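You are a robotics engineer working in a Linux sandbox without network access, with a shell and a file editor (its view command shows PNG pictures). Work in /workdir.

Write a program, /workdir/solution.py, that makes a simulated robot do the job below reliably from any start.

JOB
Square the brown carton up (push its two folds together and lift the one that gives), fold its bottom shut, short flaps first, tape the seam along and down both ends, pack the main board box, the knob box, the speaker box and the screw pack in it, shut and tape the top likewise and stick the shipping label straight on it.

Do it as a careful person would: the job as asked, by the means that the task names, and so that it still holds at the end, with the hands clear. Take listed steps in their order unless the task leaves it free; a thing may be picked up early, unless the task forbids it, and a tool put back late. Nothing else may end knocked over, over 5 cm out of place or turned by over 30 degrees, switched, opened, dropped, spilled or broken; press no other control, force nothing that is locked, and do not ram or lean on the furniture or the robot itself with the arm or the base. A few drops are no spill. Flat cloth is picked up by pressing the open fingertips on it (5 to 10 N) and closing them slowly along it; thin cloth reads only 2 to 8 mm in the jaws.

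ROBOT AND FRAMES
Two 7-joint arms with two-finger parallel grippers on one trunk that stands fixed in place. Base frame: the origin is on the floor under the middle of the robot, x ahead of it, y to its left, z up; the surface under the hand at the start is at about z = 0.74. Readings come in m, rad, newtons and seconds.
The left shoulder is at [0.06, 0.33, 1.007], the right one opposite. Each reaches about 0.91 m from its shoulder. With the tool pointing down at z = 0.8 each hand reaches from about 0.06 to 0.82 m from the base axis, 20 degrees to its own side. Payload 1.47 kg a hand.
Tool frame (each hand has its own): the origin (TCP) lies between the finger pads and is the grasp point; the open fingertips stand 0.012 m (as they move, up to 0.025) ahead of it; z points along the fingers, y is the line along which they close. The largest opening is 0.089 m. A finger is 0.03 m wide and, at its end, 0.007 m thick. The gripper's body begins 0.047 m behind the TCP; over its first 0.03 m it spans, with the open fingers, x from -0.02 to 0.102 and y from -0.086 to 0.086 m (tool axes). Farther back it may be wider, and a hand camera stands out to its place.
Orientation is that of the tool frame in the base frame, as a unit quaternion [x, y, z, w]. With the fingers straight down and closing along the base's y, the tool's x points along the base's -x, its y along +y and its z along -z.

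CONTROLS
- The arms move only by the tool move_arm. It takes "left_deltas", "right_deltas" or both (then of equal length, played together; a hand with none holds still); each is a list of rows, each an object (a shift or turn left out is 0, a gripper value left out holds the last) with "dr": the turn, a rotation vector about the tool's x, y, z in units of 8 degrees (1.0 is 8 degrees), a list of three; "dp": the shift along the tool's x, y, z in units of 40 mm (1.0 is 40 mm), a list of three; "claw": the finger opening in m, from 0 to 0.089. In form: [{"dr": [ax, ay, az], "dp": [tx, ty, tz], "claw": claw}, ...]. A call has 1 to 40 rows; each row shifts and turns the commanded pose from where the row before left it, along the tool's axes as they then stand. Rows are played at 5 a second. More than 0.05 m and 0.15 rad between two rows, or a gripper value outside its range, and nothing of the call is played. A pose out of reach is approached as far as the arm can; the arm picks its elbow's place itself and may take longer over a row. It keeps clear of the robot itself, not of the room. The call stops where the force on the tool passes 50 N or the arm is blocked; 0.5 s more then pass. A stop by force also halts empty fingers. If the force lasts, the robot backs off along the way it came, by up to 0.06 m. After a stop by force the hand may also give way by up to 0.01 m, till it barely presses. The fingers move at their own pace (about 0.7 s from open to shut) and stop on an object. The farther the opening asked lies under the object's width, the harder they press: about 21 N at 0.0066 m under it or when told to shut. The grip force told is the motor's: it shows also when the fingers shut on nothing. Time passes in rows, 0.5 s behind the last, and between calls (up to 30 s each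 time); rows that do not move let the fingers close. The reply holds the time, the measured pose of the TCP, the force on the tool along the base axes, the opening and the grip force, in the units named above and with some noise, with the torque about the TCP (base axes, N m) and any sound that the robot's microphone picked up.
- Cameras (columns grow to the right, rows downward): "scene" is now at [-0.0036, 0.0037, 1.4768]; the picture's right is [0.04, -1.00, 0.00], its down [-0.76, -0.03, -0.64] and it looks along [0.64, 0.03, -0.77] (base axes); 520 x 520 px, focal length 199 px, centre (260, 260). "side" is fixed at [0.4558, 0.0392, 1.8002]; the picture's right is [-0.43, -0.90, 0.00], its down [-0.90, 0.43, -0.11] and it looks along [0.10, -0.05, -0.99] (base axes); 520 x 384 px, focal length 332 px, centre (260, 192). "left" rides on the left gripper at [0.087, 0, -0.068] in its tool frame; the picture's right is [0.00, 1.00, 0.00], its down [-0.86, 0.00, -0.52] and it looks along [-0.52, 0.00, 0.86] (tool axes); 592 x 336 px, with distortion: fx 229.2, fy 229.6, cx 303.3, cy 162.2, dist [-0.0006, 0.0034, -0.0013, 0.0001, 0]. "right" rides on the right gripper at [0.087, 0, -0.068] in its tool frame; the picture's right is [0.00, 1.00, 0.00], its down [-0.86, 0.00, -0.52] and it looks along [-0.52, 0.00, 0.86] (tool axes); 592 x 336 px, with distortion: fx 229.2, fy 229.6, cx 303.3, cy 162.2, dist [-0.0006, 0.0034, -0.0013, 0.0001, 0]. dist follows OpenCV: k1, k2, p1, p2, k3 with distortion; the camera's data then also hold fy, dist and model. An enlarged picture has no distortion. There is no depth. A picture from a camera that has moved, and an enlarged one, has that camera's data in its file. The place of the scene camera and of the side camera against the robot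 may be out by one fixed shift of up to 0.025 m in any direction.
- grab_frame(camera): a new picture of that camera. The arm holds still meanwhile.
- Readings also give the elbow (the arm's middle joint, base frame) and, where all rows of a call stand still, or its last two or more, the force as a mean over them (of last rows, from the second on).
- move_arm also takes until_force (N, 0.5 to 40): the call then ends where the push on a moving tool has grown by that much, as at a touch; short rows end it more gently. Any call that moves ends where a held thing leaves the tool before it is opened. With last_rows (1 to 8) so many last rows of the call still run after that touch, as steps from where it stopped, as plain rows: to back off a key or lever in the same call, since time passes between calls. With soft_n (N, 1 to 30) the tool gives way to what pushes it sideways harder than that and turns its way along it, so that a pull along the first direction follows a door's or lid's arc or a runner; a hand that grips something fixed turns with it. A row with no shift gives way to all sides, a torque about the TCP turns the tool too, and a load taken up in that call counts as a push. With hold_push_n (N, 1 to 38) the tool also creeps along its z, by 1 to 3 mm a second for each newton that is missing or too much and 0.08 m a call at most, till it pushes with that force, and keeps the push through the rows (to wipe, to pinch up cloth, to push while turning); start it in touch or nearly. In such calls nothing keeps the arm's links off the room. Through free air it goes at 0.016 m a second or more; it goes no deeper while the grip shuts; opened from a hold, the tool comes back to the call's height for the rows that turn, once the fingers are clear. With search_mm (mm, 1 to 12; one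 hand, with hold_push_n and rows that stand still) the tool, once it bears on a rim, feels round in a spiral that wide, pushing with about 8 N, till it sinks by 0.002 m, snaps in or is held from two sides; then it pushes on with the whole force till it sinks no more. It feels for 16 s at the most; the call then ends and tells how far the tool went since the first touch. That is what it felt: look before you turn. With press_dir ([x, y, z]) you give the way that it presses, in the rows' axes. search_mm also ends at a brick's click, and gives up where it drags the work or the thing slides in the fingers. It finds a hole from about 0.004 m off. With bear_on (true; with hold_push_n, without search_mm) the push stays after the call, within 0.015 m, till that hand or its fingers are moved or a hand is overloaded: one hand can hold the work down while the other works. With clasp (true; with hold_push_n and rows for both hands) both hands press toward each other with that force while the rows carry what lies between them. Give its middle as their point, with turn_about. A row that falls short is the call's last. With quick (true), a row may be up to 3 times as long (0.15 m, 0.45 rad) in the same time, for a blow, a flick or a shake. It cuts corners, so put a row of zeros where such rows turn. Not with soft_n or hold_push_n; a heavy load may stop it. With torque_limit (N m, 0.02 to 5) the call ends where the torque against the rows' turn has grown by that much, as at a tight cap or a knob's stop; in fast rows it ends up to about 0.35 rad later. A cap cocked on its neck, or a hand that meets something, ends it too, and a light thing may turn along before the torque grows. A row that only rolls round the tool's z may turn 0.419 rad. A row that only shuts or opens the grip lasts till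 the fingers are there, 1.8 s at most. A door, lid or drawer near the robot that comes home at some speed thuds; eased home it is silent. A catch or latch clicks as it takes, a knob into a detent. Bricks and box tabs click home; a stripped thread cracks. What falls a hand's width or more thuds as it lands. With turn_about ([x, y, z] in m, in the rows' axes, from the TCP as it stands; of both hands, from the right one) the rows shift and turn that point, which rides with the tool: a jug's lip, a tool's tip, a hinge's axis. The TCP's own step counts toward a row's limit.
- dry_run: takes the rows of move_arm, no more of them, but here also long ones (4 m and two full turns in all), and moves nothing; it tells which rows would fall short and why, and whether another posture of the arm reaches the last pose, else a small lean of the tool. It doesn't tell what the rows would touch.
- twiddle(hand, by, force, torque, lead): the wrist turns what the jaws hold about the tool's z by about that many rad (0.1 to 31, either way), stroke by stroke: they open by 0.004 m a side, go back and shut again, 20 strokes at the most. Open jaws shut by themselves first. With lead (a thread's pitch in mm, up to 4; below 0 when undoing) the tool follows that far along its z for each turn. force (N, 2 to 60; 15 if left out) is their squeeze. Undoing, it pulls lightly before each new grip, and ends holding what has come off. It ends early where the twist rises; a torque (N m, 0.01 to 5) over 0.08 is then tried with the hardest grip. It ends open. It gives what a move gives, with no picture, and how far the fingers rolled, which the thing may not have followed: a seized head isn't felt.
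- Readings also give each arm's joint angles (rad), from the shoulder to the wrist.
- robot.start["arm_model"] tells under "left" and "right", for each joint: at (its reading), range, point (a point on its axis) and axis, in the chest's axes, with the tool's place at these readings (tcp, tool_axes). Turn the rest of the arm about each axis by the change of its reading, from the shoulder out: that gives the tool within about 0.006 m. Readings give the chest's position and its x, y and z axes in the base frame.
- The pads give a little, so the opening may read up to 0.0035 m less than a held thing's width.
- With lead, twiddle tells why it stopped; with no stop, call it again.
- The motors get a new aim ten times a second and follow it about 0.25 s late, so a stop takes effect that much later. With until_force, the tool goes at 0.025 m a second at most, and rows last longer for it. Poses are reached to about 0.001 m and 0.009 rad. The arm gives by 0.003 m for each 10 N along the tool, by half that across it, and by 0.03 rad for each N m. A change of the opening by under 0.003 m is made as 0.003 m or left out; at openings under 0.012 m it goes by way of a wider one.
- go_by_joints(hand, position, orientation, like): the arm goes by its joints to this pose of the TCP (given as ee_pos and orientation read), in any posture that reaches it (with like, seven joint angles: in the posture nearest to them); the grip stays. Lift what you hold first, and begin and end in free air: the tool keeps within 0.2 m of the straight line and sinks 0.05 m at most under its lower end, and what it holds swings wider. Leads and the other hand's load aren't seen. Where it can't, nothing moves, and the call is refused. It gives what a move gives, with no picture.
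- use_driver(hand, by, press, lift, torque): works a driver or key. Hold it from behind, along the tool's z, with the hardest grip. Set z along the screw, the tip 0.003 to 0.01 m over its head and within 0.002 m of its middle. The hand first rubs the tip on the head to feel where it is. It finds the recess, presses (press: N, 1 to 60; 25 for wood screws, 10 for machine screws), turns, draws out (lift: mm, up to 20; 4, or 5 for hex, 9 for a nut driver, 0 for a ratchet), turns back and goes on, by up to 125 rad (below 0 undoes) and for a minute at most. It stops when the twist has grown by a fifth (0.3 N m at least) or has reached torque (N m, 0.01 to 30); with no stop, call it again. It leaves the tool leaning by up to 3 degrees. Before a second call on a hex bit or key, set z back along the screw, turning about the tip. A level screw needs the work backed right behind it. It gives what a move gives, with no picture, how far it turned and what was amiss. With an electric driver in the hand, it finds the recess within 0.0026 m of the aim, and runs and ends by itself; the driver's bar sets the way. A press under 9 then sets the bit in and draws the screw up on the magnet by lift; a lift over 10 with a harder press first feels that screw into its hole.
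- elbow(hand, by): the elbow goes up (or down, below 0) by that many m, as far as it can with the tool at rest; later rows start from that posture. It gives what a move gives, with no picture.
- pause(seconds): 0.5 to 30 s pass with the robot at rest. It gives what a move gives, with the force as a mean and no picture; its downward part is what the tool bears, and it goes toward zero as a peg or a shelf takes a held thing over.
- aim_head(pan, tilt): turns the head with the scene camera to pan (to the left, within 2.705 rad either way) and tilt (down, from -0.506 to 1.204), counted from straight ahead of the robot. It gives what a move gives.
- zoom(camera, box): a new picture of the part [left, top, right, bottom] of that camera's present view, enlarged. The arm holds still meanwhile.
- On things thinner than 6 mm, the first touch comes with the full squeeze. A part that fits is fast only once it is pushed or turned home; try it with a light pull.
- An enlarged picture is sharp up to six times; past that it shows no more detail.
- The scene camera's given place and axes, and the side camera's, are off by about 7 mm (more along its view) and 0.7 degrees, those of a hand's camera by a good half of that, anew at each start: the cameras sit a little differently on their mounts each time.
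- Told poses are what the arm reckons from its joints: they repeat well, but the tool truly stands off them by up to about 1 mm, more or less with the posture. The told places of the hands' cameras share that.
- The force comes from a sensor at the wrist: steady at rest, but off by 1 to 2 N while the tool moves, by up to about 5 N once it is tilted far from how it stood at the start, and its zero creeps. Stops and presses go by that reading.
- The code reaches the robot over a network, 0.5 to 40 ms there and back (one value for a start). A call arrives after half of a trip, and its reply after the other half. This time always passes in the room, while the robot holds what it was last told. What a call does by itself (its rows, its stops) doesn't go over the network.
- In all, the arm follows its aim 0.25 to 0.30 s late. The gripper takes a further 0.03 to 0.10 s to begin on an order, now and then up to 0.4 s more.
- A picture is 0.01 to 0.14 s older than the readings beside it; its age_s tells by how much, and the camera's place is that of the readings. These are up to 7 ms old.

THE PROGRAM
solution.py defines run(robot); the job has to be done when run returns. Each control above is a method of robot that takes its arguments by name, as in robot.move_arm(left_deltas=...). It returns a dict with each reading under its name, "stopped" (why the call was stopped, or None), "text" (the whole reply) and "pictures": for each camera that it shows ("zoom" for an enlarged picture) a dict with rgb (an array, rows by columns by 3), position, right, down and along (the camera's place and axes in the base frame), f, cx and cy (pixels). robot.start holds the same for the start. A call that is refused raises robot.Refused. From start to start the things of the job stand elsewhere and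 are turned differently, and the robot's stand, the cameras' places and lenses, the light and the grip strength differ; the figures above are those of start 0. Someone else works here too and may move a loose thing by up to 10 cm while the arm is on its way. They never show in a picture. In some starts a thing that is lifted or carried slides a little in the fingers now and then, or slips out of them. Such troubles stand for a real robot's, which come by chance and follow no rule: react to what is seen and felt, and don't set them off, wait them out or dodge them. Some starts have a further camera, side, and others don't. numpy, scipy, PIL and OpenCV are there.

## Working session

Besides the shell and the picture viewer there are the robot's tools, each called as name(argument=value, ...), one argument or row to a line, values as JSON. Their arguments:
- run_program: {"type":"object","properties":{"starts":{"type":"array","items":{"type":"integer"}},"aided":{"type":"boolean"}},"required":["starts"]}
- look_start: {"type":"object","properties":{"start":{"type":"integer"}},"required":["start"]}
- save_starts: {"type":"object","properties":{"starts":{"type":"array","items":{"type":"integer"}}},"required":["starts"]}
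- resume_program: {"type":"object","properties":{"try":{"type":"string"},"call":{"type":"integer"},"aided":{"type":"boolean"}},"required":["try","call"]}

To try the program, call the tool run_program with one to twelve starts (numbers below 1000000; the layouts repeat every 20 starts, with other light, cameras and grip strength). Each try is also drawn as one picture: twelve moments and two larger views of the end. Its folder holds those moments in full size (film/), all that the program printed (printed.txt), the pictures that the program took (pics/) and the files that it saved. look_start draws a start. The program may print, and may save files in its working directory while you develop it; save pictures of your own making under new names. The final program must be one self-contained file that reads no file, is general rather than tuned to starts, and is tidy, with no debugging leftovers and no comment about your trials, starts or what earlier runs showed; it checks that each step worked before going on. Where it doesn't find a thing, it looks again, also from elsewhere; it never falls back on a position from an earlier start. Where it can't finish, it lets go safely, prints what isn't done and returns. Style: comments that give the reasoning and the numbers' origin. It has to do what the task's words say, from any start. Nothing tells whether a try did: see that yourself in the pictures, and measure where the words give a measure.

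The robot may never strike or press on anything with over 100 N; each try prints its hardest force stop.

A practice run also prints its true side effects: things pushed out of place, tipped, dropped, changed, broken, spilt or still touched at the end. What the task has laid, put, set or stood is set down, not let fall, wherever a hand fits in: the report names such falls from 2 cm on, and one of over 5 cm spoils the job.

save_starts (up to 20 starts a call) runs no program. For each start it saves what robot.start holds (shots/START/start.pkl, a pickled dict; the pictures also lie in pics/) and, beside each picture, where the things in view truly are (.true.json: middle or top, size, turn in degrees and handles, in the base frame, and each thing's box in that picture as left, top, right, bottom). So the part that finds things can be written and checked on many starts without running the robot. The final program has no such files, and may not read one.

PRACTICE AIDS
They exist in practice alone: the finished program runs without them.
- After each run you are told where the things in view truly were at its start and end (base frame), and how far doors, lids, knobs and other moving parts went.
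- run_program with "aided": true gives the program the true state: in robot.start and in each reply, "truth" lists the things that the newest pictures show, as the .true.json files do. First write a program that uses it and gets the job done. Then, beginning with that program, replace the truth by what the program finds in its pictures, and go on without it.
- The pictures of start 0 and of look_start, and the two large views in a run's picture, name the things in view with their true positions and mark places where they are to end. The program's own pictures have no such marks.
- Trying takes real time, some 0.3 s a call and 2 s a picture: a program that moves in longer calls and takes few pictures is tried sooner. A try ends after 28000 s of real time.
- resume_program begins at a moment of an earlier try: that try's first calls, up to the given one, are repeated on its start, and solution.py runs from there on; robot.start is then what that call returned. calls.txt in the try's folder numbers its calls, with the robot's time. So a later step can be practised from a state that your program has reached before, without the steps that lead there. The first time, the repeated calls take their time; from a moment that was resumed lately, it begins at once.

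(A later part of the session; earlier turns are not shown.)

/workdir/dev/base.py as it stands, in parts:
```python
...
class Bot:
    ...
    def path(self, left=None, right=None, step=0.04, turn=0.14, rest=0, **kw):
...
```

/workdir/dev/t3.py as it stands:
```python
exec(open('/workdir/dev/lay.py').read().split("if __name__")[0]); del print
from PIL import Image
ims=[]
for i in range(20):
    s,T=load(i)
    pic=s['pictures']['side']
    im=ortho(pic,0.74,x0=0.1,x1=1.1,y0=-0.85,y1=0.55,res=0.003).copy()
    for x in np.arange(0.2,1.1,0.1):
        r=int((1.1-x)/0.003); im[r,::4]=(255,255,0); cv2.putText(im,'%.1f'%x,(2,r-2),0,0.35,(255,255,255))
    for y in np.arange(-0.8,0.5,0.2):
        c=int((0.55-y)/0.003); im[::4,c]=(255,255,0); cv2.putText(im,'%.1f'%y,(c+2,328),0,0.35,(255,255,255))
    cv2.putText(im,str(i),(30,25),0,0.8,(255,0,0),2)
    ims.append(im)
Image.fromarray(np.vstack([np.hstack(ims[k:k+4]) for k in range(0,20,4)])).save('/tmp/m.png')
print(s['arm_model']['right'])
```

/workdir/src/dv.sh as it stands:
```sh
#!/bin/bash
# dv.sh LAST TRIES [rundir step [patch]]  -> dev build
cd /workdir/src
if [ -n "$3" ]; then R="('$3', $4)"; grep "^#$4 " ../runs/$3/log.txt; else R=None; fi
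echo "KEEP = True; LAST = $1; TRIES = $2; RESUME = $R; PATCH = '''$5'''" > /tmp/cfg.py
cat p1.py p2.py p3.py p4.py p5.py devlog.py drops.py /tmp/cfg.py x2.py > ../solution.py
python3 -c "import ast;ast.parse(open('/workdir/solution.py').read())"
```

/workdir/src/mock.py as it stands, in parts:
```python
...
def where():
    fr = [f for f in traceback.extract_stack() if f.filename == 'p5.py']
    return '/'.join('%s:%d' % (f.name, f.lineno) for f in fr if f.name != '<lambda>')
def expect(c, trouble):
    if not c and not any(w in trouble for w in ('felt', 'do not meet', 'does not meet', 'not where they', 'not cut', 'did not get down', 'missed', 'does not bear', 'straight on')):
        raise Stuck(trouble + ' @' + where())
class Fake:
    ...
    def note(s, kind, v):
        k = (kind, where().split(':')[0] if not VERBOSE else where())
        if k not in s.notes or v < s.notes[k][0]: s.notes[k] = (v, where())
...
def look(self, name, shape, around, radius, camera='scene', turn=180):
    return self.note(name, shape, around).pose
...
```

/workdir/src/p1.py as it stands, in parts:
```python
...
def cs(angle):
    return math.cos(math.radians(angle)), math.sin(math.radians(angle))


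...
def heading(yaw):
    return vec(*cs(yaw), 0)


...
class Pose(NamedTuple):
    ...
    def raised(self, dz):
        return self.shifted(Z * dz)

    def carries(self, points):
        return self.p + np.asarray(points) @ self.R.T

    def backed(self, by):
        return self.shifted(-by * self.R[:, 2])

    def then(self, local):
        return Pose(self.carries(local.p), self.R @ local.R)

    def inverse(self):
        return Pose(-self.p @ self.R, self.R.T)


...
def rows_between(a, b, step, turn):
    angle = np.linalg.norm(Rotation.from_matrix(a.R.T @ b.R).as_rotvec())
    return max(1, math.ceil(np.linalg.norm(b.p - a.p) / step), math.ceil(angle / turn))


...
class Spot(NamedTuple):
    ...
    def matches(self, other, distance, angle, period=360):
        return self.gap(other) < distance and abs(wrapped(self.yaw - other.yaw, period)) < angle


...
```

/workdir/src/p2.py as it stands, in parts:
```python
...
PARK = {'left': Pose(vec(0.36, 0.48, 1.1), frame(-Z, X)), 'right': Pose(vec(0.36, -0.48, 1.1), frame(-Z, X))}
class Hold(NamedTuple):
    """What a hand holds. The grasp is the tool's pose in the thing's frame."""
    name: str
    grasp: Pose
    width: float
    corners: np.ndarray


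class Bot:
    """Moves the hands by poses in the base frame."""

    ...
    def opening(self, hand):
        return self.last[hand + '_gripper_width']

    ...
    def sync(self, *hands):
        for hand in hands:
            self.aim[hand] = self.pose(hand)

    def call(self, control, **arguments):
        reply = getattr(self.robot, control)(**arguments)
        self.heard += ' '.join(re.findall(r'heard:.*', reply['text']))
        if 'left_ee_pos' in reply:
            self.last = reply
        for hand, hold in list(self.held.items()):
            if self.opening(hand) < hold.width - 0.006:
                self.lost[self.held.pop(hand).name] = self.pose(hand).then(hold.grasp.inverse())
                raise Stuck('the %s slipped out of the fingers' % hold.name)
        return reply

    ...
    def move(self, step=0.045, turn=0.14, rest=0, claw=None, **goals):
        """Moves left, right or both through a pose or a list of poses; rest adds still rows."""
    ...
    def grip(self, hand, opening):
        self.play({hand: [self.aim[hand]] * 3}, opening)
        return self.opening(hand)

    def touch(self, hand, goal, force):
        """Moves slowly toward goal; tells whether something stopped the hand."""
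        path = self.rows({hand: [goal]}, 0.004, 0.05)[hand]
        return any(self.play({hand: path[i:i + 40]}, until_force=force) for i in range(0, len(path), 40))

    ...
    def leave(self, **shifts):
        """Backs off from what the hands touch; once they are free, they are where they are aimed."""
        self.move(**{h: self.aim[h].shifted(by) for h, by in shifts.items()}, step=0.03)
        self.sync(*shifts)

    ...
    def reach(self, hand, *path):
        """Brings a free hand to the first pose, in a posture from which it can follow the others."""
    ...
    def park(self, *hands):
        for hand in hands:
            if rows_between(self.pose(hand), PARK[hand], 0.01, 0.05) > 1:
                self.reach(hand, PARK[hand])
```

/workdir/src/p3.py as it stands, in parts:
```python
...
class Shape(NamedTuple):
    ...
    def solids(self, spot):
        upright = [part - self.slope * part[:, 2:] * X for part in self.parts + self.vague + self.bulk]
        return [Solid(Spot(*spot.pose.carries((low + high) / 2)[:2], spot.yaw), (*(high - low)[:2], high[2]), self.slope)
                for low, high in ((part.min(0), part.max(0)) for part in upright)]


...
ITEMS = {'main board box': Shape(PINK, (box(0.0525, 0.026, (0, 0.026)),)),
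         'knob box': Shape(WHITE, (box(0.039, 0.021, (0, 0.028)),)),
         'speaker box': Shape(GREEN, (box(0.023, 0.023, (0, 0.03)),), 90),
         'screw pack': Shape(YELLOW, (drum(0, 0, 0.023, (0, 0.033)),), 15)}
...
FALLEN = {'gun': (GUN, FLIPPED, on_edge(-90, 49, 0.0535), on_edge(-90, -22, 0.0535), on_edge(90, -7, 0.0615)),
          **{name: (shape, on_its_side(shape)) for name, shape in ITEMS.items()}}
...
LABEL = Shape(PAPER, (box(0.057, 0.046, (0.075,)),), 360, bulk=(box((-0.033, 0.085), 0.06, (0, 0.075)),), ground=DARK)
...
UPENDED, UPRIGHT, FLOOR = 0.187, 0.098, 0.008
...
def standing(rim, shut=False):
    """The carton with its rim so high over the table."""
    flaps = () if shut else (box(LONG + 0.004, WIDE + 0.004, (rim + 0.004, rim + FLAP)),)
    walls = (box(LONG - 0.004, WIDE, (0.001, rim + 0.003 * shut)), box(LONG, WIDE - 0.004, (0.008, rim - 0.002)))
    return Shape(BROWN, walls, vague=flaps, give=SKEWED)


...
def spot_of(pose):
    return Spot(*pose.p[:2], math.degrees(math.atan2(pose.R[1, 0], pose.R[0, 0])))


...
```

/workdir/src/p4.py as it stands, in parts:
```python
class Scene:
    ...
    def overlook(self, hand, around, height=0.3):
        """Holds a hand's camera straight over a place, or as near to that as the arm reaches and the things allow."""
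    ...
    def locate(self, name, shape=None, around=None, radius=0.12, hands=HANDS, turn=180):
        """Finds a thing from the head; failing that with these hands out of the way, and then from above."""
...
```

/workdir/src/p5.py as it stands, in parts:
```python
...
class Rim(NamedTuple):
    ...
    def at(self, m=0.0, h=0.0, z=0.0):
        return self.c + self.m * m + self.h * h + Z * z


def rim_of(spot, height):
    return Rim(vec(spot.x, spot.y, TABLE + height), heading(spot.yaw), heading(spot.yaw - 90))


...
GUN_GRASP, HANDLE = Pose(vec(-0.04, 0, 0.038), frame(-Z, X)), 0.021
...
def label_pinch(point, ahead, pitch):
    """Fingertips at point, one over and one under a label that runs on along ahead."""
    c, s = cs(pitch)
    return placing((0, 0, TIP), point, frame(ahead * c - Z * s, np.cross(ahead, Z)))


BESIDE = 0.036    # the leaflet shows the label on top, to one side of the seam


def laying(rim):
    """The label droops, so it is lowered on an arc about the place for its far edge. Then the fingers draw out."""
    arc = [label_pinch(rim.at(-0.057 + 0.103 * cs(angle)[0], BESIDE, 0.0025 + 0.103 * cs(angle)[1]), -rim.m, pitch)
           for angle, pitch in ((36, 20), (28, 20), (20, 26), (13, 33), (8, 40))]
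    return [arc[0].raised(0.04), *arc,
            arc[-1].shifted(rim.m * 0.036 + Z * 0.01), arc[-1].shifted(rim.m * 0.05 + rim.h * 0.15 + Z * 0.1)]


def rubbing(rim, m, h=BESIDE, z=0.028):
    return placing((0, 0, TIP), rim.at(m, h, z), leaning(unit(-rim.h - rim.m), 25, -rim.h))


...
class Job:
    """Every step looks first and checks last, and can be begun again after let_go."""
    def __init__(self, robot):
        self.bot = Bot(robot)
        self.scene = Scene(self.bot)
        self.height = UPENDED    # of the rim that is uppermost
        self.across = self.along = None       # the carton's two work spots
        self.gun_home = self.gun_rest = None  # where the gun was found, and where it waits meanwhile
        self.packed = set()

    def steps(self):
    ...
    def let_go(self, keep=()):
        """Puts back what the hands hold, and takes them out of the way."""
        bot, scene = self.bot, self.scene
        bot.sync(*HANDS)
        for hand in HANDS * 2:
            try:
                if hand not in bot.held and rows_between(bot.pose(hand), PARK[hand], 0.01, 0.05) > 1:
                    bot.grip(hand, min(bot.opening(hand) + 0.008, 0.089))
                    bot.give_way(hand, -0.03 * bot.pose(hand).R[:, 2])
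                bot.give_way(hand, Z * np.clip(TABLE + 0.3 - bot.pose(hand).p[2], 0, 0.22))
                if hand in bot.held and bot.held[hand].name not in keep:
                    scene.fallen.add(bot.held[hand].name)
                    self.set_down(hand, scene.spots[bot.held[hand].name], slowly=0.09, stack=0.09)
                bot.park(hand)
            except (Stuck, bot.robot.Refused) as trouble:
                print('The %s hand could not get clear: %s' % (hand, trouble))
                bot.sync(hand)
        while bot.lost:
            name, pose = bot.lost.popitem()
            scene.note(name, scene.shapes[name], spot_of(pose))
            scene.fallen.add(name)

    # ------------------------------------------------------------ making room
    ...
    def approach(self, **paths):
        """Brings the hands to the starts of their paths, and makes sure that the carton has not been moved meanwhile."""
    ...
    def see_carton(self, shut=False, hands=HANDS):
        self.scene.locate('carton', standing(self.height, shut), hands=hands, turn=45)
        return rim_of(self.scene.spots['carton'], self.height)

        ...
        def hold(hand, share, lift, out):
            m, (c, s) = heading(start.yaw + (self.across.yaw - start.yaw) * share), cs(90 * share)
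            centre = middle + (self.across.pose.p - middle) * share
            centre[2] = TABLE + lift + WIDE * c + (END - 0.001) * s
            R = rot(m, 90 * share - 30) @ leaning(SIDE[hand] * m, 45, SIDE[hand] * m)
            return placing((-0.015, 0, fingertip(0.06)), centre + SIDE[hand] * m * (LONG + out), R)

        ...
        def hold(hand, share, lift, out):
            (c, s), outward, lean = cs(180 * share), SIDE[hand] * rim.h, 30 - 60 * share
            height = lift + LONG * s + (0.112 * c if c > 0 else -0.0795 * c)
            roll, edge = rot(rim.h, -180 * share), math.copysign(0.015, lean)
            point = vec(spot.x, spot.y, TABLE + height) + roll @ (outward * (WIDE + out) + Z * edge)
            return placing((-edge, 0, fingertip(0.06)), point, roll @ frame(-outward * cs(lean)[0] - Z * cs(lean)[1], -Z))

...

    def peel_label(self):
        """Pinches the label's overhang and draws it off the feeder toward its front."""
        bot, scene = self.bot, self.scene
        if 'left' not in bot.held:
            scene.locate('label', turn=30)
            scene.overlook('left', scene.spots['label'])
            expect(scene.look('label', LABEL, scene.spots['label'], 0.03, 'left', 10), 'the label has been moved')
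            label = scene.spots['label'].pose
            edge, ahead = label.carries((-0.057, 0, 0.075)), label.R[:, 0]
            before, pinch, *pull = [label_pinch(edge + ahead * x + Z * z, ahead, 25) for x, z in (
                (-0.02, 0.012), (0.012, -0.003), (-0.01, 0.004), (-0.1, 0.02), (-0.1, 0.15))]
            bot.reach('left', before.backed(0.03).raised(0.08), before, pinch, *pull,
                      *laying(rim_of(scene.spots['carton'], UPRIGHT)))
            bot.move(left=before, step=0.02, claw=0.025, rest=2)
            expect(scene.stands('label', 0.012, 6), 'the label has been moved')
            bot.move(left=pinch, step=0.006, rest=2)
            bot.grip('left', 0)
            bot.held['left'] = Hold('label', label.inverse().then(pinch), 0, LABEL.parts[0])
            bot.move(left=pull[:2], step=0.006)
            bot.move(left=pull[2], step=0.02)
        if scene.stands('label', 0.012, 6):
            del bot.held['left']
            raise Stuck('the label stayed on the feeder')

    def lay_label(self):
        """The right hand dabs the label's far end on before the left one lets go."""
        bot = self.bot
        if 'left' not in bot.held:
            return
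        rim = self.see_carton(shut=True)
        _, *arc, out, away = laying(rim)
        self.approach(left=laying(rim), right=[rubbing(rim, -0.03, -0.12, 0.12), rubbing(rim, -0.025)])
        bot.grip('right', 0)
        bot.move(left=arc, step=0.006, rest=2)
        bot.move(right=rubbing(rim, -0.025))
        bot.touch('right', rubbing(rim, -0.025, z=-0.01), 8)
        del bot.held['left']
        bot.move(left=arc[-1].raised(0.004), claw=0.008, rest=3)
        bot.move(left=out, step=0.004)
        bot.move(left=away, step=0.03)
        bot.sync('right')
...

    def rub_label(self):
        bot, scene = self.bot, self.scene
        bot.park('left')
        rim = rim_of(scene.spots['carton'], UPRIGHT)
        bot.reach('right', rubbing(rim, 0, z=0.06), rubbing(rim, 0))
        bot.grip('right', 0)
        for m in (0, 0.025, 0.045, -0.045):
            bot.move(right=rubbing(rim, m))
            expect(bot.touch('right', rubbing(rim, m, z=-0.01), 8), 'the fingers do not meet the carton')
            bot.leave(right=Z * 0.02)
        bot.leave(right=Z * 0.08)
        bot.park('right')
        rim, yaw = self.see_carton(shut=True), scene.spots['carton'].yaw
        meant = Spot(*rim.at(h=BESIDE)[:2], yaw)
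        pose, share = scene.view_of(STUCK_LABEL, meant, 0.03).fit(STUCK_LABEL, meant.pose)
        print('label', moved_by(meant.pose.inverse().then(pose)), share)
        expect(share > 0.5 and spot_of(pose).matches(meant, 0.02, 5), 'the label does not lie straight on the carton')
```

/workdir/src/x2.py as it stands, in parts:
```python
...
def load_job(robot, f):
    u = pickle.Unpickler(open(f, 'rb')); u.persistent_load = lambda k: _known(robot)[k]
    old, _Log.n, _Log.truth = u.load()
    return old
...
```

```bash
cd /workdir/src; cat /tmp/t3.py; cat jl.py; sed -n 1,152p mock.py | head -160
```

```text
import sys; sys.path.insert(0,'/workdir/src')
from jl import *
L = pickle.load(open('/workdir/src/layouts.pkl','rb'))
job = load('061_start25', 21); bot, scene = job.bot, job.scene
edges = {0:.43, 1:.43, 2:.38, 3:.26, 4:.42, 5:.32, 6:.38, 7:.43, 8:.32, 9:.32, 10:.32, 11:.33, 12:.32, 13:.2, 14:.43, 15:.22, 16:.31, 17:.37, 18:.37, 19:.32}
for i in range(20):
    sp = Spot(*L[i]['shipping label'])
    feeder = sp.pose.carries(LABEL.corners); x = max(0.5, edges[i] + 0.11)
    along = Spot(x, max(min([-0.165, *feeder[feeder[:, 0] < x + 0.12, 1] - 0.275]), -0.2), 180)
    bot.solids = {'leaflet': LEAFLET.solids(Spot(*L[i]['leaflet'])), 'carton': standing(UPRIGHT, True).solids(along), 'label': LABEL.solids(sp)}
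    edge, ahead = sp.pose.carries((-0.057, 0, 0.075)), sp.pose.R[:, 0]
    row = []
    for pitch in (0, 5, 10, 15, 25):
        P = lambda x, z, p=pitch: label_pinch(edge + ahead * x + Z * z, ahead, p)
        path = [P(-0.05, 0.08), P(-0.02, 0), P(0.012, 0), P(-0.02, 0.004), P(-0.04, 0.05), P(-0.04, 0.13, 20)]
        row.append(bot.plan('left', path)[1].min()); row.append(bot.plan('left', path + laying(rim_of(along, UPRIGHT)))[1].min())
    print(i, np.round(sp, 2), np.round(row, 1), round(gap(hand_outline(.025), [label_pinch(edge + ahead * x, ahead, 5) for x in (-0.05, 0.012)], bot.solids['carton']), 3), flush=True)
# jl.py: load a pickled job offline:  from jl import *; job = load('048_start0', 9)
import sys, types, pickle, builtins
_g = globals()
for _f in 'p1 p2 p3 p4 p5 p6'.split(): exec(compile(open('/workdir/src/%s.py' % _f).read(), _f + '.py', 'exec'), _g)
np.set_printoptions(precision=3, suppress=True, linewidth=200)
sys.modules['sol'] = sys.modules[__name__]
class Rob:
    class Refused(Exception): pass
def load(run, step):
    known = dict(robot=Rob(), E1=FALLEN['gun'][2], E2=FALLEN['gun'][3], E3=FALLEN['gun'][4], FLAT=FLAT, TUBE=TUBE, GUN=GUN, FLIPPED=FLIPPED, LABEL=LABEL, LEAFLET=LEAFLET, **ITEMS)
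    u = pickle.Unpickler(open('/workdir/runs/%s/job%02d.pkl' % (run, step), 'rb')); u.persistent_load = lambda k: known[k]
    return u.load()[0]
# dry run of the job with a kinematic robot and a scene that always confirms the program's expectation
import sys, pickle, time, traceback, builtins
for f in 'p1 p2 p3 p4 p5 p6'.split(): exec(compile(open(f + '.py').read(), f + '.py', 'exec'))
np.set_printoptions(precision=3, suppress=True, linewidth=200)
L = pickle.load(open('layouts.pkl', 'rb'))
EDGE = [.43, .43, .38, .26, .42, .32, .38, .43, .32, .32, .32, .33, .32, .2, .43, .22, .31, .37, .37, .32]
VERBOSE = '-v' in sys.argv
def out(*a): builtins.print(*a, flush=True)
def print(*a, **k):
    if a and str(a[0]).startswith(('Trouble', 'The ', 'Not done')): out('  ', *a)
def where():
    fr = [f for f in traceback.extract_stack() if f.filename == 'p5.py']
    return '/'.join('%s:%d' % (f.name, f.lineno) for f in fr if f.name != '<lambda>')
def expect(c, trouble):
    if not c and not any(w in trouble for w in ('felt', 'do not meet', 'does not meet', 'not where they', 'not cut', 'did not get down', 'missed', 'does not bear', 'straight on')):
        raise Stuck(trouble + ' @' + where())
class Fake:
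    class Refused(Exception): pass
    def __init__(s, n):
        s.start = pickle.load(open('../shots/%d/start.pkl' % n, 'rb')); b = Bot(s); s.arms = b.arms
        s.q = {h: b.joints(h) for h in HANDS}; s.cmd = {h: s.fk(h) for h in HANDS}; s.w = {h: 0.089 for h in HANDS}; s.t = 0; s.calls = 0
        for h in HANDS:
            s.start[h + '_ee_pos'] = s.cmd[h].p; s.start[h + '_orientation'] = Rotation.from_matrix(s.cmd[h].R).as_quat()
        s.notes = {}; s.job = None; s.jumps = 0
    def fk(s, h):
        p, R, _, _ = s.arms[h].forward(s.q[h]); return Pose(p[0], R[0])
    def reply(s, text=''):
        s.calls += 1
        r = {'stopped': None, 'text': text, 'clock': s.t}
        for h in HANDS:
            p = s.fk(h)
            r.update({h + '_ee_pos': p.p, h + '_orientation': Rotation.from_matrix(p.R).as_quat(), h + '_contact_force': [0, 0, 0],
                      h + '_gripper_width': s.w[h], h + '_joint angles': s.q[h][0]})
        return r
    def note(s, kind, v):
        k = (kind, where().split(':')[0] if not VERBOSE else where())
        if k not in s.notes or v < s.notes[k][0]: s.notes[k] = (v, where())
    def watch(s):
        links = {h: s.arms[h].links(s.q[h])[0] for h in HANDS}
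        g = np.linalg.norm(links['left'][:, None] - links['right'], axis=2).min()
        if g < 0.135: s.note('arm-arm', g)
        b = s.job.bot
        for h in HANDS:
            a = s.arms[h]; m = np.minimum(s.q[h] - a.low, a.high - s.q[h]).min()
            if m < 0.08: s.note('limit ' + h, m)
            pts = s.fk(h).carries(hand_outline(s.w[h]))
            for name, sol in b.solids.items():
                if name == 'carton': continue
                d = min(x.distance(pts).min() for x in sol)
                if d < 0.004 and not any(w in where() for w in ('take', 'set_down')) and not (name == 'label' and 'peel' in where()): s.note('hand %s %s' % (h, name), d)
                if h in b.held and b.held[h].name != name:
                    d = min(x.distance(s.fk(h).then(b.held[h].grasp.inverse()).carries(b.held[h].corners)).min() for x in sol)
                    if d < 0.004: s.note('load %s %s' % (h, name), d)
            for name, sol in b.solids.items():
                d = clearance(links[h][:-2], sol).min()
                if d < 0.06 and not (name == "carton" and d > 0.025): s.note('links %s %s' % (h, name), d)
            if pts[:, 2].min() < TABLE - 0.001 and 'set_down' not in where() and 'square' not in where(): s.note('table ' + h, pts[:, 2].min() - TABLE)
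        d = np.linalg.norm(s.fk('left').carries(b.outline('left'))[:, None] - s.fk('right').carries(b.outline('right')), axis=2).min()
        if d < 0.02: s.note('hand-hand', d)
    def move_arm(s, until_force=None, hold_push_n=None, bear_on=None, press_dir=None, **D):
        D = {k[:-7]: v for k, v in D.items()}
        assert len({len(v) for v in D.values()}) == 1 and 1 <= len(next(iter(D.values()))) <= 40
        for i in range(len(next(iter(D.values())))):
            for h, rows in D.items():
                r = rows[i]; dp = np.array(r['dp']) * 0.04; dr = np.array(r['dr']) * math.radians(8)
                assert np.linalg.norm(dp) <= 0.05 and np.linalg.norm(dr) <= 0.15, (dp, dr)
                s.cmd[h] = s.cmd[h].then(Pose(dp, Rotation.from_rotvec(dr).as_matrix()))
                if 'claw' in r:
                    assert 0 <= r['claw'] <= 0.089
                    s.w[h] = r['claw']
                    fr = sys._getframe()
                    while fr and fr.f_code.co_name != 'take': fr = fr.f_back
                    if fr and r['claw'] == 0: s.w[h] = fr.f_locals['width']
                    elif r['claw'] == 0 and 'turn_gun_over' in where(): s.w[h] = HANDLE
                for _ in range(4):
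                    s.q[h], e, _ = s.arms[h].step(s.q[h], s.cmd[h]); s.q[h] = np.clip(s.q[h], s.arms[h].low, s.arms[h].high)
                if e[0] > 0.004:
                    s.cmd[h] = s.fk(h); return s.reply(h + ' hand out of reach @' + where())
            s.t += 0.2; s.watch()
        s.t += 0.5
        return s.reply('heard: snap')
    def go_by_joints(s, hand, position, orientation, like):
        q0 = s.q[hand]; s.jumps += 1
        if VERBOSE: out('    joints', hand, np.round(like, 1), where())
        for t in np.linspace(0, 1, 12): s.q[hand] = q0 + (np.array([like]) - q0) * t; s.watch()
        s.cmd[hand] = Pose(vec(*position), Rotation.from_quat(orientation).as_matrix())
        for _ in range(3): s.q[hand], e, _ = s.arms[hand].step(s.q[hand], s.cmd[hand])
        s.t += 4; return s.reply()
    def pause(s, seconds): s.t += seconds; return s.reply()
    def aim_head(s, **k): return s.reply()
def survey(self):
    n = self.bot.robot.n; l = L[n]; e = EDGE[n]; self.bot.park(*HANDS)
    self.table = np.float32([[e, -0.75], [e + 0.7, -0.75], [e + 0.7, 0.45], [e, 0.45]]).reshape(-1, 1, 2)
    self.note('carton', FLAT, Spot(*l['carton'])); self.note('gun', GUN, Spot(*l['gun'])); self.note('label', LABEL, Spot(*l['shipping label']))
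    self.note('leaflet', LEAFLET, Spot(e + 0.465, -0.25, 0))
    for k in ITEMS: self.note(k, ITEMS[k], Spot(*l[k]))
    spot = self.spots['carton']
    for hand in HANDS:
        for lean, x, back, height in ((31, -1, 0.1, 0.24), (0, 1, 0.08, 0.27)):
            pose = spot.pose.then(Pose(vec(-0.09 + SIDE[hand] * 0.05, back, height), leaning(Y, lean, x * Y))); self.bot.reach(hand, pose.shifted(self.bot.arms[hand].pull(pose.p, 0.64)))
        self.bot.park(hand)
def look(self, name, shape, around, radius, camera='scene', turn=180):
    return self.note(name, shape, around).pose
Scene.look = look
Scene.survey = survey; Scene.look = look; Scene.stands = lambda s, n, *a: not (n == 'label' and s.bot.held); Scene.view = lambda *a: None; Scene.gun_has_slid = lambda *a: False
Job.taped = lambda *a: True; moved_by = lambda p: 0; Scene.view_of = lambda *a: type('V', (), {'fit': lambda s, sh, p: (p, 1)})()
def contains(self, name): self.scene.overlook('left', self.scene.spots['carton'], 0.38); return True
Job.contains = contains
_n = [0]
def squeeze(self, across):
    if sys._getframe(1).f_code.co_name != 'push_folds': return 0
    return 14 if 'zero' in sys._getframe(1).f_locals else 0
Job.squeeze = squeeze
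_init = Job.__init__
def init(self, robot): _init(self, robot); robot.job = self
Job.__init__ = init
_plan = Bot.plan
_reach = Bot.reach
def reach(self, hand, *path):
    try: _reach(self, hand, *path)
    except Stuck as e: raise Stuck(str(e) + ' @' + where())
    other = HANDS[hand == 'left']
    st = self.arms[hand].strain(self.joints(hand), subdivided(list(path)), self.obstacles(), self.arms[other].links(self.joints(other))[0])[0]
    if st > 2.5: self.robot.note('strain ' + hand, -st)
Bot.reach = reach
_aside = Job.move_aside
def aside(self, name):
    a = self.scene.spots[name]; _aside(self, name); out('   aside', name, np.round(a, 2), '->', np.round(self.scene.spots[name], 2))
Job.move_aside = aside
if '-f' in sys.argv:
    def steps(self):
        def flip():
            self.scene.note('carton', standing(UPENDED), self.along); self.gun_home = self.scene.spots['gun']
            for k in ITEMS:
                if self.hinders(ITEMS[k], self.scene.spots[k]): self.bot.solids.pop(k, None)
            g = self.gun_home
            self.scene.note('gun', FLIPPED, Spot(g.x - 0.03, g.y - 0.03, g.yaw + 30)); self.put_gun(g)
        return [('look', self.look_round), ('flip', flip)]
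    Job.steps = steps
if '-t' in sys.argv:
    def steps(self):
        def prep(height):
            self.height = height; self.scene.note('carton', standing(height), self.along)
            for k in ITEMS: self.bot.solids.pop(k, None)
        return [('look', self.look_round)] + [s for h in (UPENDED, UPRIGHT) for s in (('prep', lambda h=h: prep(h)), ('tape', self.tape), ('put', lambda: self.put_gun(self.gun_home)))]
    Job.steps = steps
for n in [int(a) for a in sys.argv[1:] if a[0] != '-']:
    t0 = time.time(); r = Fake(n); r.n = n; out('== layout', n)
    try: run(r)
    except Exception: out(traceback.format_exc()[-900:])
    for (k, _), (v, w) in r.notes.items(): out('   %s %.3f %s' % (k, v, w))
    out('   sim %.0f s, %d calls, %d jumps, cpu %.0f' % (r.t, r.calls, r.jumps, time.time() - t0))
```

```bash
cd /workdir/src; cp p5.py p5_v5.py; cp p2.py p2_v5.py; cat ed.py; cat > /tmp/e1.py <<'EOF'
import sys; sys.path.insert(0, '/workdir/src')
from ed import sub
s = open('/workdir/src/p5.py').read()
a = s.index('    def peel_label(self):'); b = s.index('    def rub_label(self):')
s = s[:a] + '''    def peel_label(self):
        """Pinches 16 mm of the label's overhang, and draws it off the feeder forward and up.

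        The label is stiff. Fingers that came steeper or lower would bend it over the feeder's lip, and be pried open."""
        bot, scene = self.bot, self.scene
        if 'left' in bot.held:
            return
        scene.locate('label', turn=30)
        scene.overlook('left', scene.spots['label'])
        expect(scene.look('label', LABEL, scene.spots['label'], 0.03, 'left', 10), 'the label has been moved')
        spot = scene.spots['label']
        edge, ahead = spot.pose.carries((-0.057, 0, 0.075)), heading(spot.yaw)
        before, pinch, *pull, clear = [label_pinch(edge + ahead * x + Z * z, ahead, pitch) for x, z, pitch in (
            (-0.02, 0.007, 15), (0.016, 0.005, 15), (-0.06, 0.028, 15), (-0.1, 0.035, 15), (-0.1, 0.15, 20))]
        bot.reach('left', before.backed(0.03).raised(0.08), before, pinch, *pull, clear,
                  *laying(rim_of(scene.spots['carton'], UPRIGHT)))
        bot.move(left=before, step=0.02, claw=0.034, rest=2)
        scene.look('label', LABEL, spot, 0.12, turn=30)
        expect(scene.spots['label'].matches(spot, 0.02, 10), 'the label has been moved')
        bot.move(left=pinch, step=0.006, rest=3)
        bot.grip('left', 0)
        bot.move(left=pull, step=0.006)
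        bot.move(left=clear, step=0.02)
        expect(bot.opening('left') > PAPER_THIN / 3, 'the label stayed on the feeder')
        bot.held['left'] = Hold('label', spot.pose.inverse().then(pinch), PAPER_THIN, LABEL.parts[0], clear)

    def lay_label(self):
        """The right hand dabs the label's far end on before the left one lets go."""
        bot = self.bot
        if self.labelled:
            return
        self.peel_label()
        rim = self.see_carton(shut=True)
        _, *arc, out, away = laying(rim)
        self.approach(left=laying(rim), right=[rubbing(rim, -0.03, -0.12, 0.12), rubbing(rim, -0.025)])
        bot.grip('right', 0)
        bot.move(left=arc[:2], step=0.006)
        del bot.held['left']
        self.labelled = True
        bot.move(left=arc[2:], step=0.006, rest=2)
        bot.move(right=rubbing(rim, -0.025))
        bot.touch('right', rubbing(rim, -0.025, z=-0.01), 8)
        bot.move(left=arc[-1].raised(0.004), claw=0.008, rest=3)
        bot.move(left=out, step=0.004)
        bot.move(left=away, step=0.03)
        bot.sync('right')
        bot.leave(right=Z * 0.06)

''' + s[b:]
s = s.replace("rim.at(-0.057 + 0.103 * cs(angle)[0], BESIDE, 0.0025 + 0.103 * cs(angle)[1])", "rim.at(-0.057 + 0.097 * cs(angle)[0], BESIDE, 0.0035 + 0.097 * cs(angle)[1])")
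s = s.replace("BESIDE = 0.036    # the leaflet shows the label on top, to one side of the seam", "BESIDE = 0.036        # the leaflet shows the label on top, to one side of the seam\nPAPER_THIN = 0.0003    # what jaws that hold the label read; empty ones read 0")
s = s.replace("        self.packed = set()\n", "        self.packed, self.labelled = set(), False\n")
s = s.replace("""        while bot.lost:
            name, pose = bot.lost.popitem()
            scene.note(name, scene.shapes[name], spot_of(pose))
            scene.fallen.add(name)""", """        while bot.lost:
            name, pose = bot.lost.popitem()
            if name in FALLEN:
                scene.note(name, scene.shapes[name], spot_of(pose))
                scene.fallen.add(name)""")
open('/workdir/src/p5.py', 'w').write(s)
s = open('/workdir/src/p2.py').read()
s = s.replace('''    corners: np.ndarray


class Bot''', '''    corners: np.ndarray
    park: Pose = None    # where the hand waits with it, if not in the usual place


class Bot''')
s = s.replace("if self.opening(hand) < hold.width - 0.006:", "if self.opening(hand) < max(hold.width - 0.006, hold.width / 3):")
s = s.replace('''            if rows_between(self.pose(hand), PARK[hand], 0.01, 0.05) > 1:
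                self.reach(hand, PARK[hand])''', '''            goal = hand in self.held and self.held[hand].park or PARK[hand]
            if rows_between(self.pose(hand), goal, 0.01, 0.05) > 1:
                self.reach(hand, goal)''')
open('/workdir/src/p2.py', 'w').write(s)
s = open('/workdir/src/mock.py').read()
s = s.replace("for n in [int(a)", '''if '-l' in sys.argv:
    def steps(self):
        def prep():
            self.height = UPRIGHT; self.scene.note('carton', standing(UPRIGHT, True), self.along)
            for k in ITEMS: self.bot.solids.pop(k, None)
        return [('look', self.look_round), ('prep', prep), ('peel', self.peel_label), ('lay', self.lay_label), ('rub', self.rub_label)]
    Job.steps = steps
for n in [int(a)''')
s = s.replace("elif r['claw'] == 0 and 'turn_gun_over' in where(): s.w[h] = HANDLE", "elif r['claw'] == 0 and 'turn_gun_over' in where(): s.w[h] = HANDLE\n                    elif r['claw'] == 0 and 'peel_label' in where(): s.w[h] = PAPER_THIN")
s = s.replace("'straight on')", "'straight on', 'not meet the')")
s = s.replace("Scene.stands = lambda s, n, *a: not (n == 'label' and s.bot.held)", "Scene.stands = lambda s, n, *a: True")
open('/workdir/src/mock.py', 'w').write(s)
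EOF
python3 /tmp/e1.py; sed -i 's/^    old, _Log.n, _Log.truth = u.load()/    old, _Log.n, _Log.truth = u.load(); old.__dict__.setdefault("labelled", False)/' x2.py; ./dv.sh 30 3 061_start25 21; (OMP_NUM_THREADS=1 timeout 550 python3 mock.py -l 0 1 2 3 4 5 6 7 8 9 10 11 12 13 14 15 16 17 18 19 > /tmp/ml.txt 2>&1 &)
```

```text
def sub(f, *pairs):
    s = open(f).read()
    for a, b in zip(pairs[::2], pairs[1::2]):
        assert s.count(a) == 1, (s.count(a), a)
        s = s.replace(a, b)
    open(f, 'w').write(s)
#21 peel the label off: call 494 t=988 cpu=103
```

resume_program(
  try="061_start25",
  call=494,
  aided=true,
)

```text
start 25: the program ran to its end; ended at 1072 s after 49 calls; force stops 0; side effects: none; picture: runs/064_start25/film.png
truly, at the start (base frame, m): brown carton middle [0.514, -0.086, 0.742], turned -88.0 degrees; main board box middle [0.456, 0.124, 0.753], turned -83.0 degrees; brown carton inside top [0.472, -0.087, 0.833], turned -88.0 degrees; knob box middle [0.385, 0.24, 0.754], turned -177.0 degrees; speaker box middle [0.591, 0.246, 0.755], turned -108.0 degrees; screw pack middle [0.449, 0.292, 0.756], turned 6.0 degrees; shipping label middle [0.615, 0.126, 0.815], turned -86.0 degrees; brown carton left bottom flap middle [0.423, -0.064, 0.749], turned to 0.0 degrees (shut 90.0, open 0.0); brown carton front bottom flap middle [0.42, -0.089, 0.742], turned to 0.0 degrees (shut 90.0, open 0.0); brown carton left wall middle [0.513, -0.061, 0.749], turned to 2.0 degrees (shut 90.0, open 0.0); brown carton back bottom flap middle [0.425, -0.269, 0.752], turned to 0.0 degrees (shut 90.0, open 0.0); brown carton back wall middle [0.519, -0.266, 0.752], turned to 178.0 degrees (shut 90.0, open 0.0); brown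 carton left top flap middle [0.603, -0.058, 0.749], turned to 0.0 degrees (shut 90.0, open 0.0); brown carton front top flap middle [0.607, -0.083, 0.742], turned to 0.0 degrees (shut 90.0, open 0.0); brown carton back top flap middle [0.613, -0.263, 0.752], turned to 0.0 degrees (shut 90.0, open 0.0); label feeder middle [0.641, 0.128, 0.777], turned -86.0 degrees
truly, at the end (base frame, m): brown carton middle [0.503, -0.295, 0.79], turned 180.0 degrees; shipping label middle [0.498, -0.169, 0.84], turned -91.0 degrees; blue tape gun middle [0.517, -0.487, 0.769], turned 5.0 degrees; brown carton front top flap middle [0.503, -0.25, 0.838], turned to 90.1 degrees (shut 90.0, open 0.0); brown carton right top flap middle [0.429, -0.202, 0.834], turned to 89.9 degrees (shut 90.0, open 0.0); brown carton right wall middle [0.383, -0.204, 0.79], turned to 88.4 degrees (shut 90.0, open 0.0); brown carton left top flap middle [0.571, -0.205, 0.834], turned to 89.9 degrees (shut 90.0, open 0.0); brown carton back top flap middle [0.498, -0.157, 0.838], turned to 90.1 degrees (shut 90.0, open 0.0)
truly, parts that move: brown carton left bottom flap turns from 90 (shut) to 0 (open) degrees: 0 at the start, 0 to 0 on the way, 0 at the end; brown carton front bottom flap turns from 90 (shut) to 0 (open) degrees: 0 at the start, 0 to 0 on the way, 0 at the end; brown carton left wall turns from 90 (shut) to 0 (open) degrees: 2 at the start, 2 to 88.4 on the way, 88.4 at the end; brown carton back bottom flap turns from 90 (shut) to 0 (open) degrees: 0 at the start, 0 to 0 on the way, 0 at the end; brown carton back wall turns from 90 (shut) to 0 (open) degrees: 178 at the start, 91.6 to 178 on the way, 91.6 at the end; brown carton left top flap turns from 90 (shut) to 0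 (open) degrees: 0 at the start, 0 to 90 on the way, 89.9 at the end; brown carton front top flap turns from 90 (shut) to 0 (open) degrees: 0 at the start, 0 to 90.2 on the way, 90.1 at the end; brown carton back top flap turns from 90 (shut) to 0 (open) degrees: 0 at the start, 0 to 90.2 on the way, 90.1 at the end
```

```bash
cd /workdir/runs; cut -c1-170 064_start25/log.txt; grep -A1 "lay_label" 064_start25/replies.txt | cut -c1-250 | head -40; cat /tmp/ml.txt; ls 064_start25/film
```

```text
#21 peel the label off: call 494 t=988 cpu=1
  look 495 label scene [0.617 0.128 4.208] 0.88 err 1.8 1.9 0.2 
   joints 496 left [-1.1  0.5  1.5  2.2 -1.   0.5  0.7] t=992
  look 499 label left [0.616 0.128 4.106] 0.97 err 0.6 2.2 0.1 
   joints 500 left [-0.1 -0.1  0.9  2.6 -2.1  0.9  1.1] t=998
  look 502 label scene [0.62  0.128 4.036] 0.72 err 5.1 2.1 0.0 
#22 lay the label on: call 506 t=1011 cpu=4
    held 507 label [-5.4 -2.1 58.7] tilt 34 5 yaw 1
  look 507 carton scene [  0.502  -0.203 179.327] 0.96 err -2.4 93.5 -0.7 ([0.504, -0.296, 0.79], 180.0, 90) btf=90.2 bw=91.6 ftf=90.2 ltf=90.0 lw=88.4 rtf=90.0 rw=88.4
    held 508 label [-5.7 -2.5 58.7] tilt 35 5 yaw 0
    held 509 label [-5.8 -3.  57.5] tilt 35 5 yaw 0
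    held 510 label [-5.8 -3.  57.5] tilt 35 5 yaw 0
  NOT STANDING 510 carton
    held 511 label [-6.  -3.2 58.7] tilt 35 5 yaw -0
    held 512 label [-6.1 -2.8 57.8] tilt 35 5 yaw -0
    held 513 label [-6.1 -2.8 57.8] tilt 35 5 yaw -0
  look 513 carton scene [  0.502  -0.202 179.319] 0.95 err -2.3 93.6 -0.7 ([0.504, -0.296, 0.79], 180.0, 90) btf=90.2 bw=91.6 ftf=90.2 ltf=90.0 lw=88.4 rtf=90.0 rw=88.4
    held 514 label [-6.4 -3.1 57.1] tilt 35 5 yaw -0
    held 515 label [-5.8 -3.5 58.2] tilt 35 5 yaw -0
    held 516 label [-5.7 -3.5 58.2] tilt 35 5 yaw -0
    held 517 label [-3.7 -3.6 62.4] tilt 30 5 yaw -0
#23 rub the label down: call 524 t=1046 cpu=7
  look 542 carton scene [  0.501  -0.202 179.375] 0.98 err -1.9 93.0 -0.6 ([0.503, -0.295, 0.79], 180.0, 90) btf=90.1 ftf=90.1 ltf=89.9 rtf=89.9 rw=88.4
label (array([2.3, 1.8, 0. ]), array([ 0. ,  0. , -0.2])) 1.0
END call 543 t=1071 cpu=8 ([0.503, -0.295, 0.79], 180.0, 90) btf=90.1 ftf=90.1 ltf=89.9 rtf=89.9 rw=88.4
516 t=1031.2 <module>/run/lay_label/grip {} 
    right aim [0.5382, -0.3302, 0.9806] ee_po=[0.5383, -0.3302, 0.9805] conta=[0.3, -2.3, 1.1] mean =[0.45, -2.19, 1.02] torqu=[0.25, 0.0, -0.06] gripp=0.0 joint=[-0.094, 0.295, -0.047, 1.616, 0.272, 1.581, 1.445] g=21.5
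517 t=1033.8 <module>/run/lay_label/move {} 
    left aim [0.4506, -0.1659, 0.8953] ee_po=[0.4507, -0.1656, 0.8954] conta=[0.5, 0.4, 0.0] torqu=[0.02, 0.03, -0.1] gripp=0.0003 joint=[0.396, 0.775, 0.981, 1.93, -1.986, 1.52, 0.689] g=21.1
518 t=1035.7 <module>/run/lay_label/move {} 
    left aim [0.4444, -0.1659, 0.8706] ee_po=[0.4449, -0.1652, 0.8712] conta=[1.0, 0.5, -0.2] mean =[0.65, 0.25, -0.15] torqu=[0.04, 0.0, 0.02] gripp=0.0003 joint=[0.244, 0.822, 1.112, 1.868, -1.761, 1.339, 0.501] g=21.8
519 t=1037.4 <module>/run/lay_label/move {} 
    right aim [0.5342, -0.1742, 0.888] ee_po=[0.5339, -0.1733, 0.8882] conta=[-0.1, -2.3, 0.5] torqu=[0.32, -0.02, -0.1] gripp=0.0 joint=[0.103, 0.365, 0.068, 1.803, 0.353, 1.251, 1.642] g=21.3
520 t=1039.6 run/lay_label/touch {'until_force': 8} stopped in row 8 (right hand): the force on the tool changed by as much as was asked; the commanded pose now lies on the row's line, as far along as the tool got
    right aim [0.5342, -0.1742, 0.85] ee_po=[0.535, -0.1741, 0.8677] conta=[-0.4, -2.6, 2.3] torqu=[0.28, 0.01, -0.08] gripp=0.0 joint=[0.103, 0.396, 0.068, 1.819, 0.358, 1.206, 1.627] g=21.0
521 t=1040.9 <module>/run/lay_label/move {} 
    left aim [0.4444, -0.1659, 0.8746] ee_po=[0.4445, -0.1652, 0.875] conta=[0.7, 0.2, -0.3] mean =[0.64, 0.15, -0.18] torqu=[0.0, 0.03, -0.05] gripp=0.008 joint=[0.241, 0.815, 1.117, 1.868, -1.754, 1.337, 0.496] g=0.1
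522 t=1043.5 <module>/run/lay_label/move {} 
    left aim [0.4084, -0.1654, 0.8806] ee_po=[0.4082, -0.1647, 0.8808] conta=[0.3, 0.1, -0.2] torqu=[0.0, 0.01, -0.04] gripp=0.008 joint=[0.262, 0.768, 1.147, 1.925, -1.705, 1.37, 0.545] g=0.1
523 t=1045.2 <module>/run/lay_label/move {} 
    left aim [0.3961, -0.0153, 0.9706] ee_po=[0.3968, -0.0152, 0.9698] conta=[0.5, 0.4, -0.1] torqu=[-0.01, 0.02, -0.05] gripp=0.008 joint=[-0.744, 0.559, 1.957, 2.403, -1.536, 1.255, 0.414] g=0.1
524 t=1046.2 run/lay_label/leave/move {} 
    right aim [0.535, -0.1741, 0.9278] ee_po=[0.5345, -0.1747, 0.9274] conta=[0.3, -2.2, 0.7] torqu=[0.27, 0.02, -0.06] gripp=0.0 joint=[0.099, 0.321, 0.065, 1.752, 0.347, 1.342, 1.67] g=20.8
== layout 0
   The carton is packed, taped and labelled.
   sim 100 s, 44 calls, 6 jumps, cpu 7
== layout 1
   The carton is packed, taped and labelled.
   sim 100 s, 44 calls, 4 jumps, cpu 6
== layout 2
   The carton is packed, taped and labelled.
   sim 101 s, 44 calls, 7 jumps, cpu 7
== layout 3
   The carton is packed, taped and labelled.
   strain left -3.557 peel_label:878
   limit left 0.035 peel_label:885
   sim 105 s, 45 calls, 6 jumps, cpu 9
== layout 4
   The carton is packed, taped and labelled.
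   sim 102 s, 44 calls, 3 jumps, cpu 7
== layout 5
   The carton is packed, taped and labelled.
   sim 102 s, 44 calls, 6 jumps, cpu 6
== layout 6
   The carton is packed, taped and labelled.
   sim 100 s, 44 calls, 4 jumps, cpu 6
== layout 7
   The carton is packed, taped and labelled.
   sim 99 s, 44 calls, 3 jumps, cpu 6
== layout 8
   The carton is packed, taped and labelled.
   sim 100 s, 44 calls, 2 jumps, cpu 6
== layout 9
   The carton is packed, taped and labelled.
   strain left -3.068 peel_label:878
   limit left 0.062 peel_label:885
   sim 106 s, 46 calls, 8 jumps, cpu 8
== layout 10
   The carton is packed, taped and labelled.
   sim 100 s, 44 calls, 8 jumps, cpu 6
== layout 11
   The carton is packed, taped and labelled.
   sim 104 s, 44 calls, 6 jumps, cpu 5
== layout 12
   The carton is packed, taped and labelled.
   sim 99 s, 44 calls, 6 jumps, cpu 6
== layout 13
   The carton is packed, taped and labelled.
   sim 100 s, 44 calls, 8 jumps, cpu 5
== layout 14
   The carton is packed, taped and labelled.
   sim 101 s, 44 calls, 5 jumps, cpu 5
== layout 15
   The carton is packed, taped and labelled.
   sim 104 s, 44 calls, 6 jumps, cpu 6
== layout 16
   The carton is packed, taped and labelled.
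   sim 99 s, 44 calls, 5 jumps, cpu 6
== layout 17
   The carton is packed, taped and labelled.
   sim 97 s, 44 calls, 6 jumps, cpu 5
== layout 18
   The carton is packed, taped and labelled.
   sim 100 s, 44 calls, 4 jumps, cpu 6
== layout 19
   The carton is packed, taped and labelled.
   sim 99 s, 44 calls, 5 jumps, cpu 5
00_988s.png
01_988s.png
02_988s.png
03_1041s.png
04_1041s.png
05_1041s.png
06_1041s.png
07_1041s.png
08_1041s.png
09_1072s.png
10_1072s.png
11_1072s.png
```

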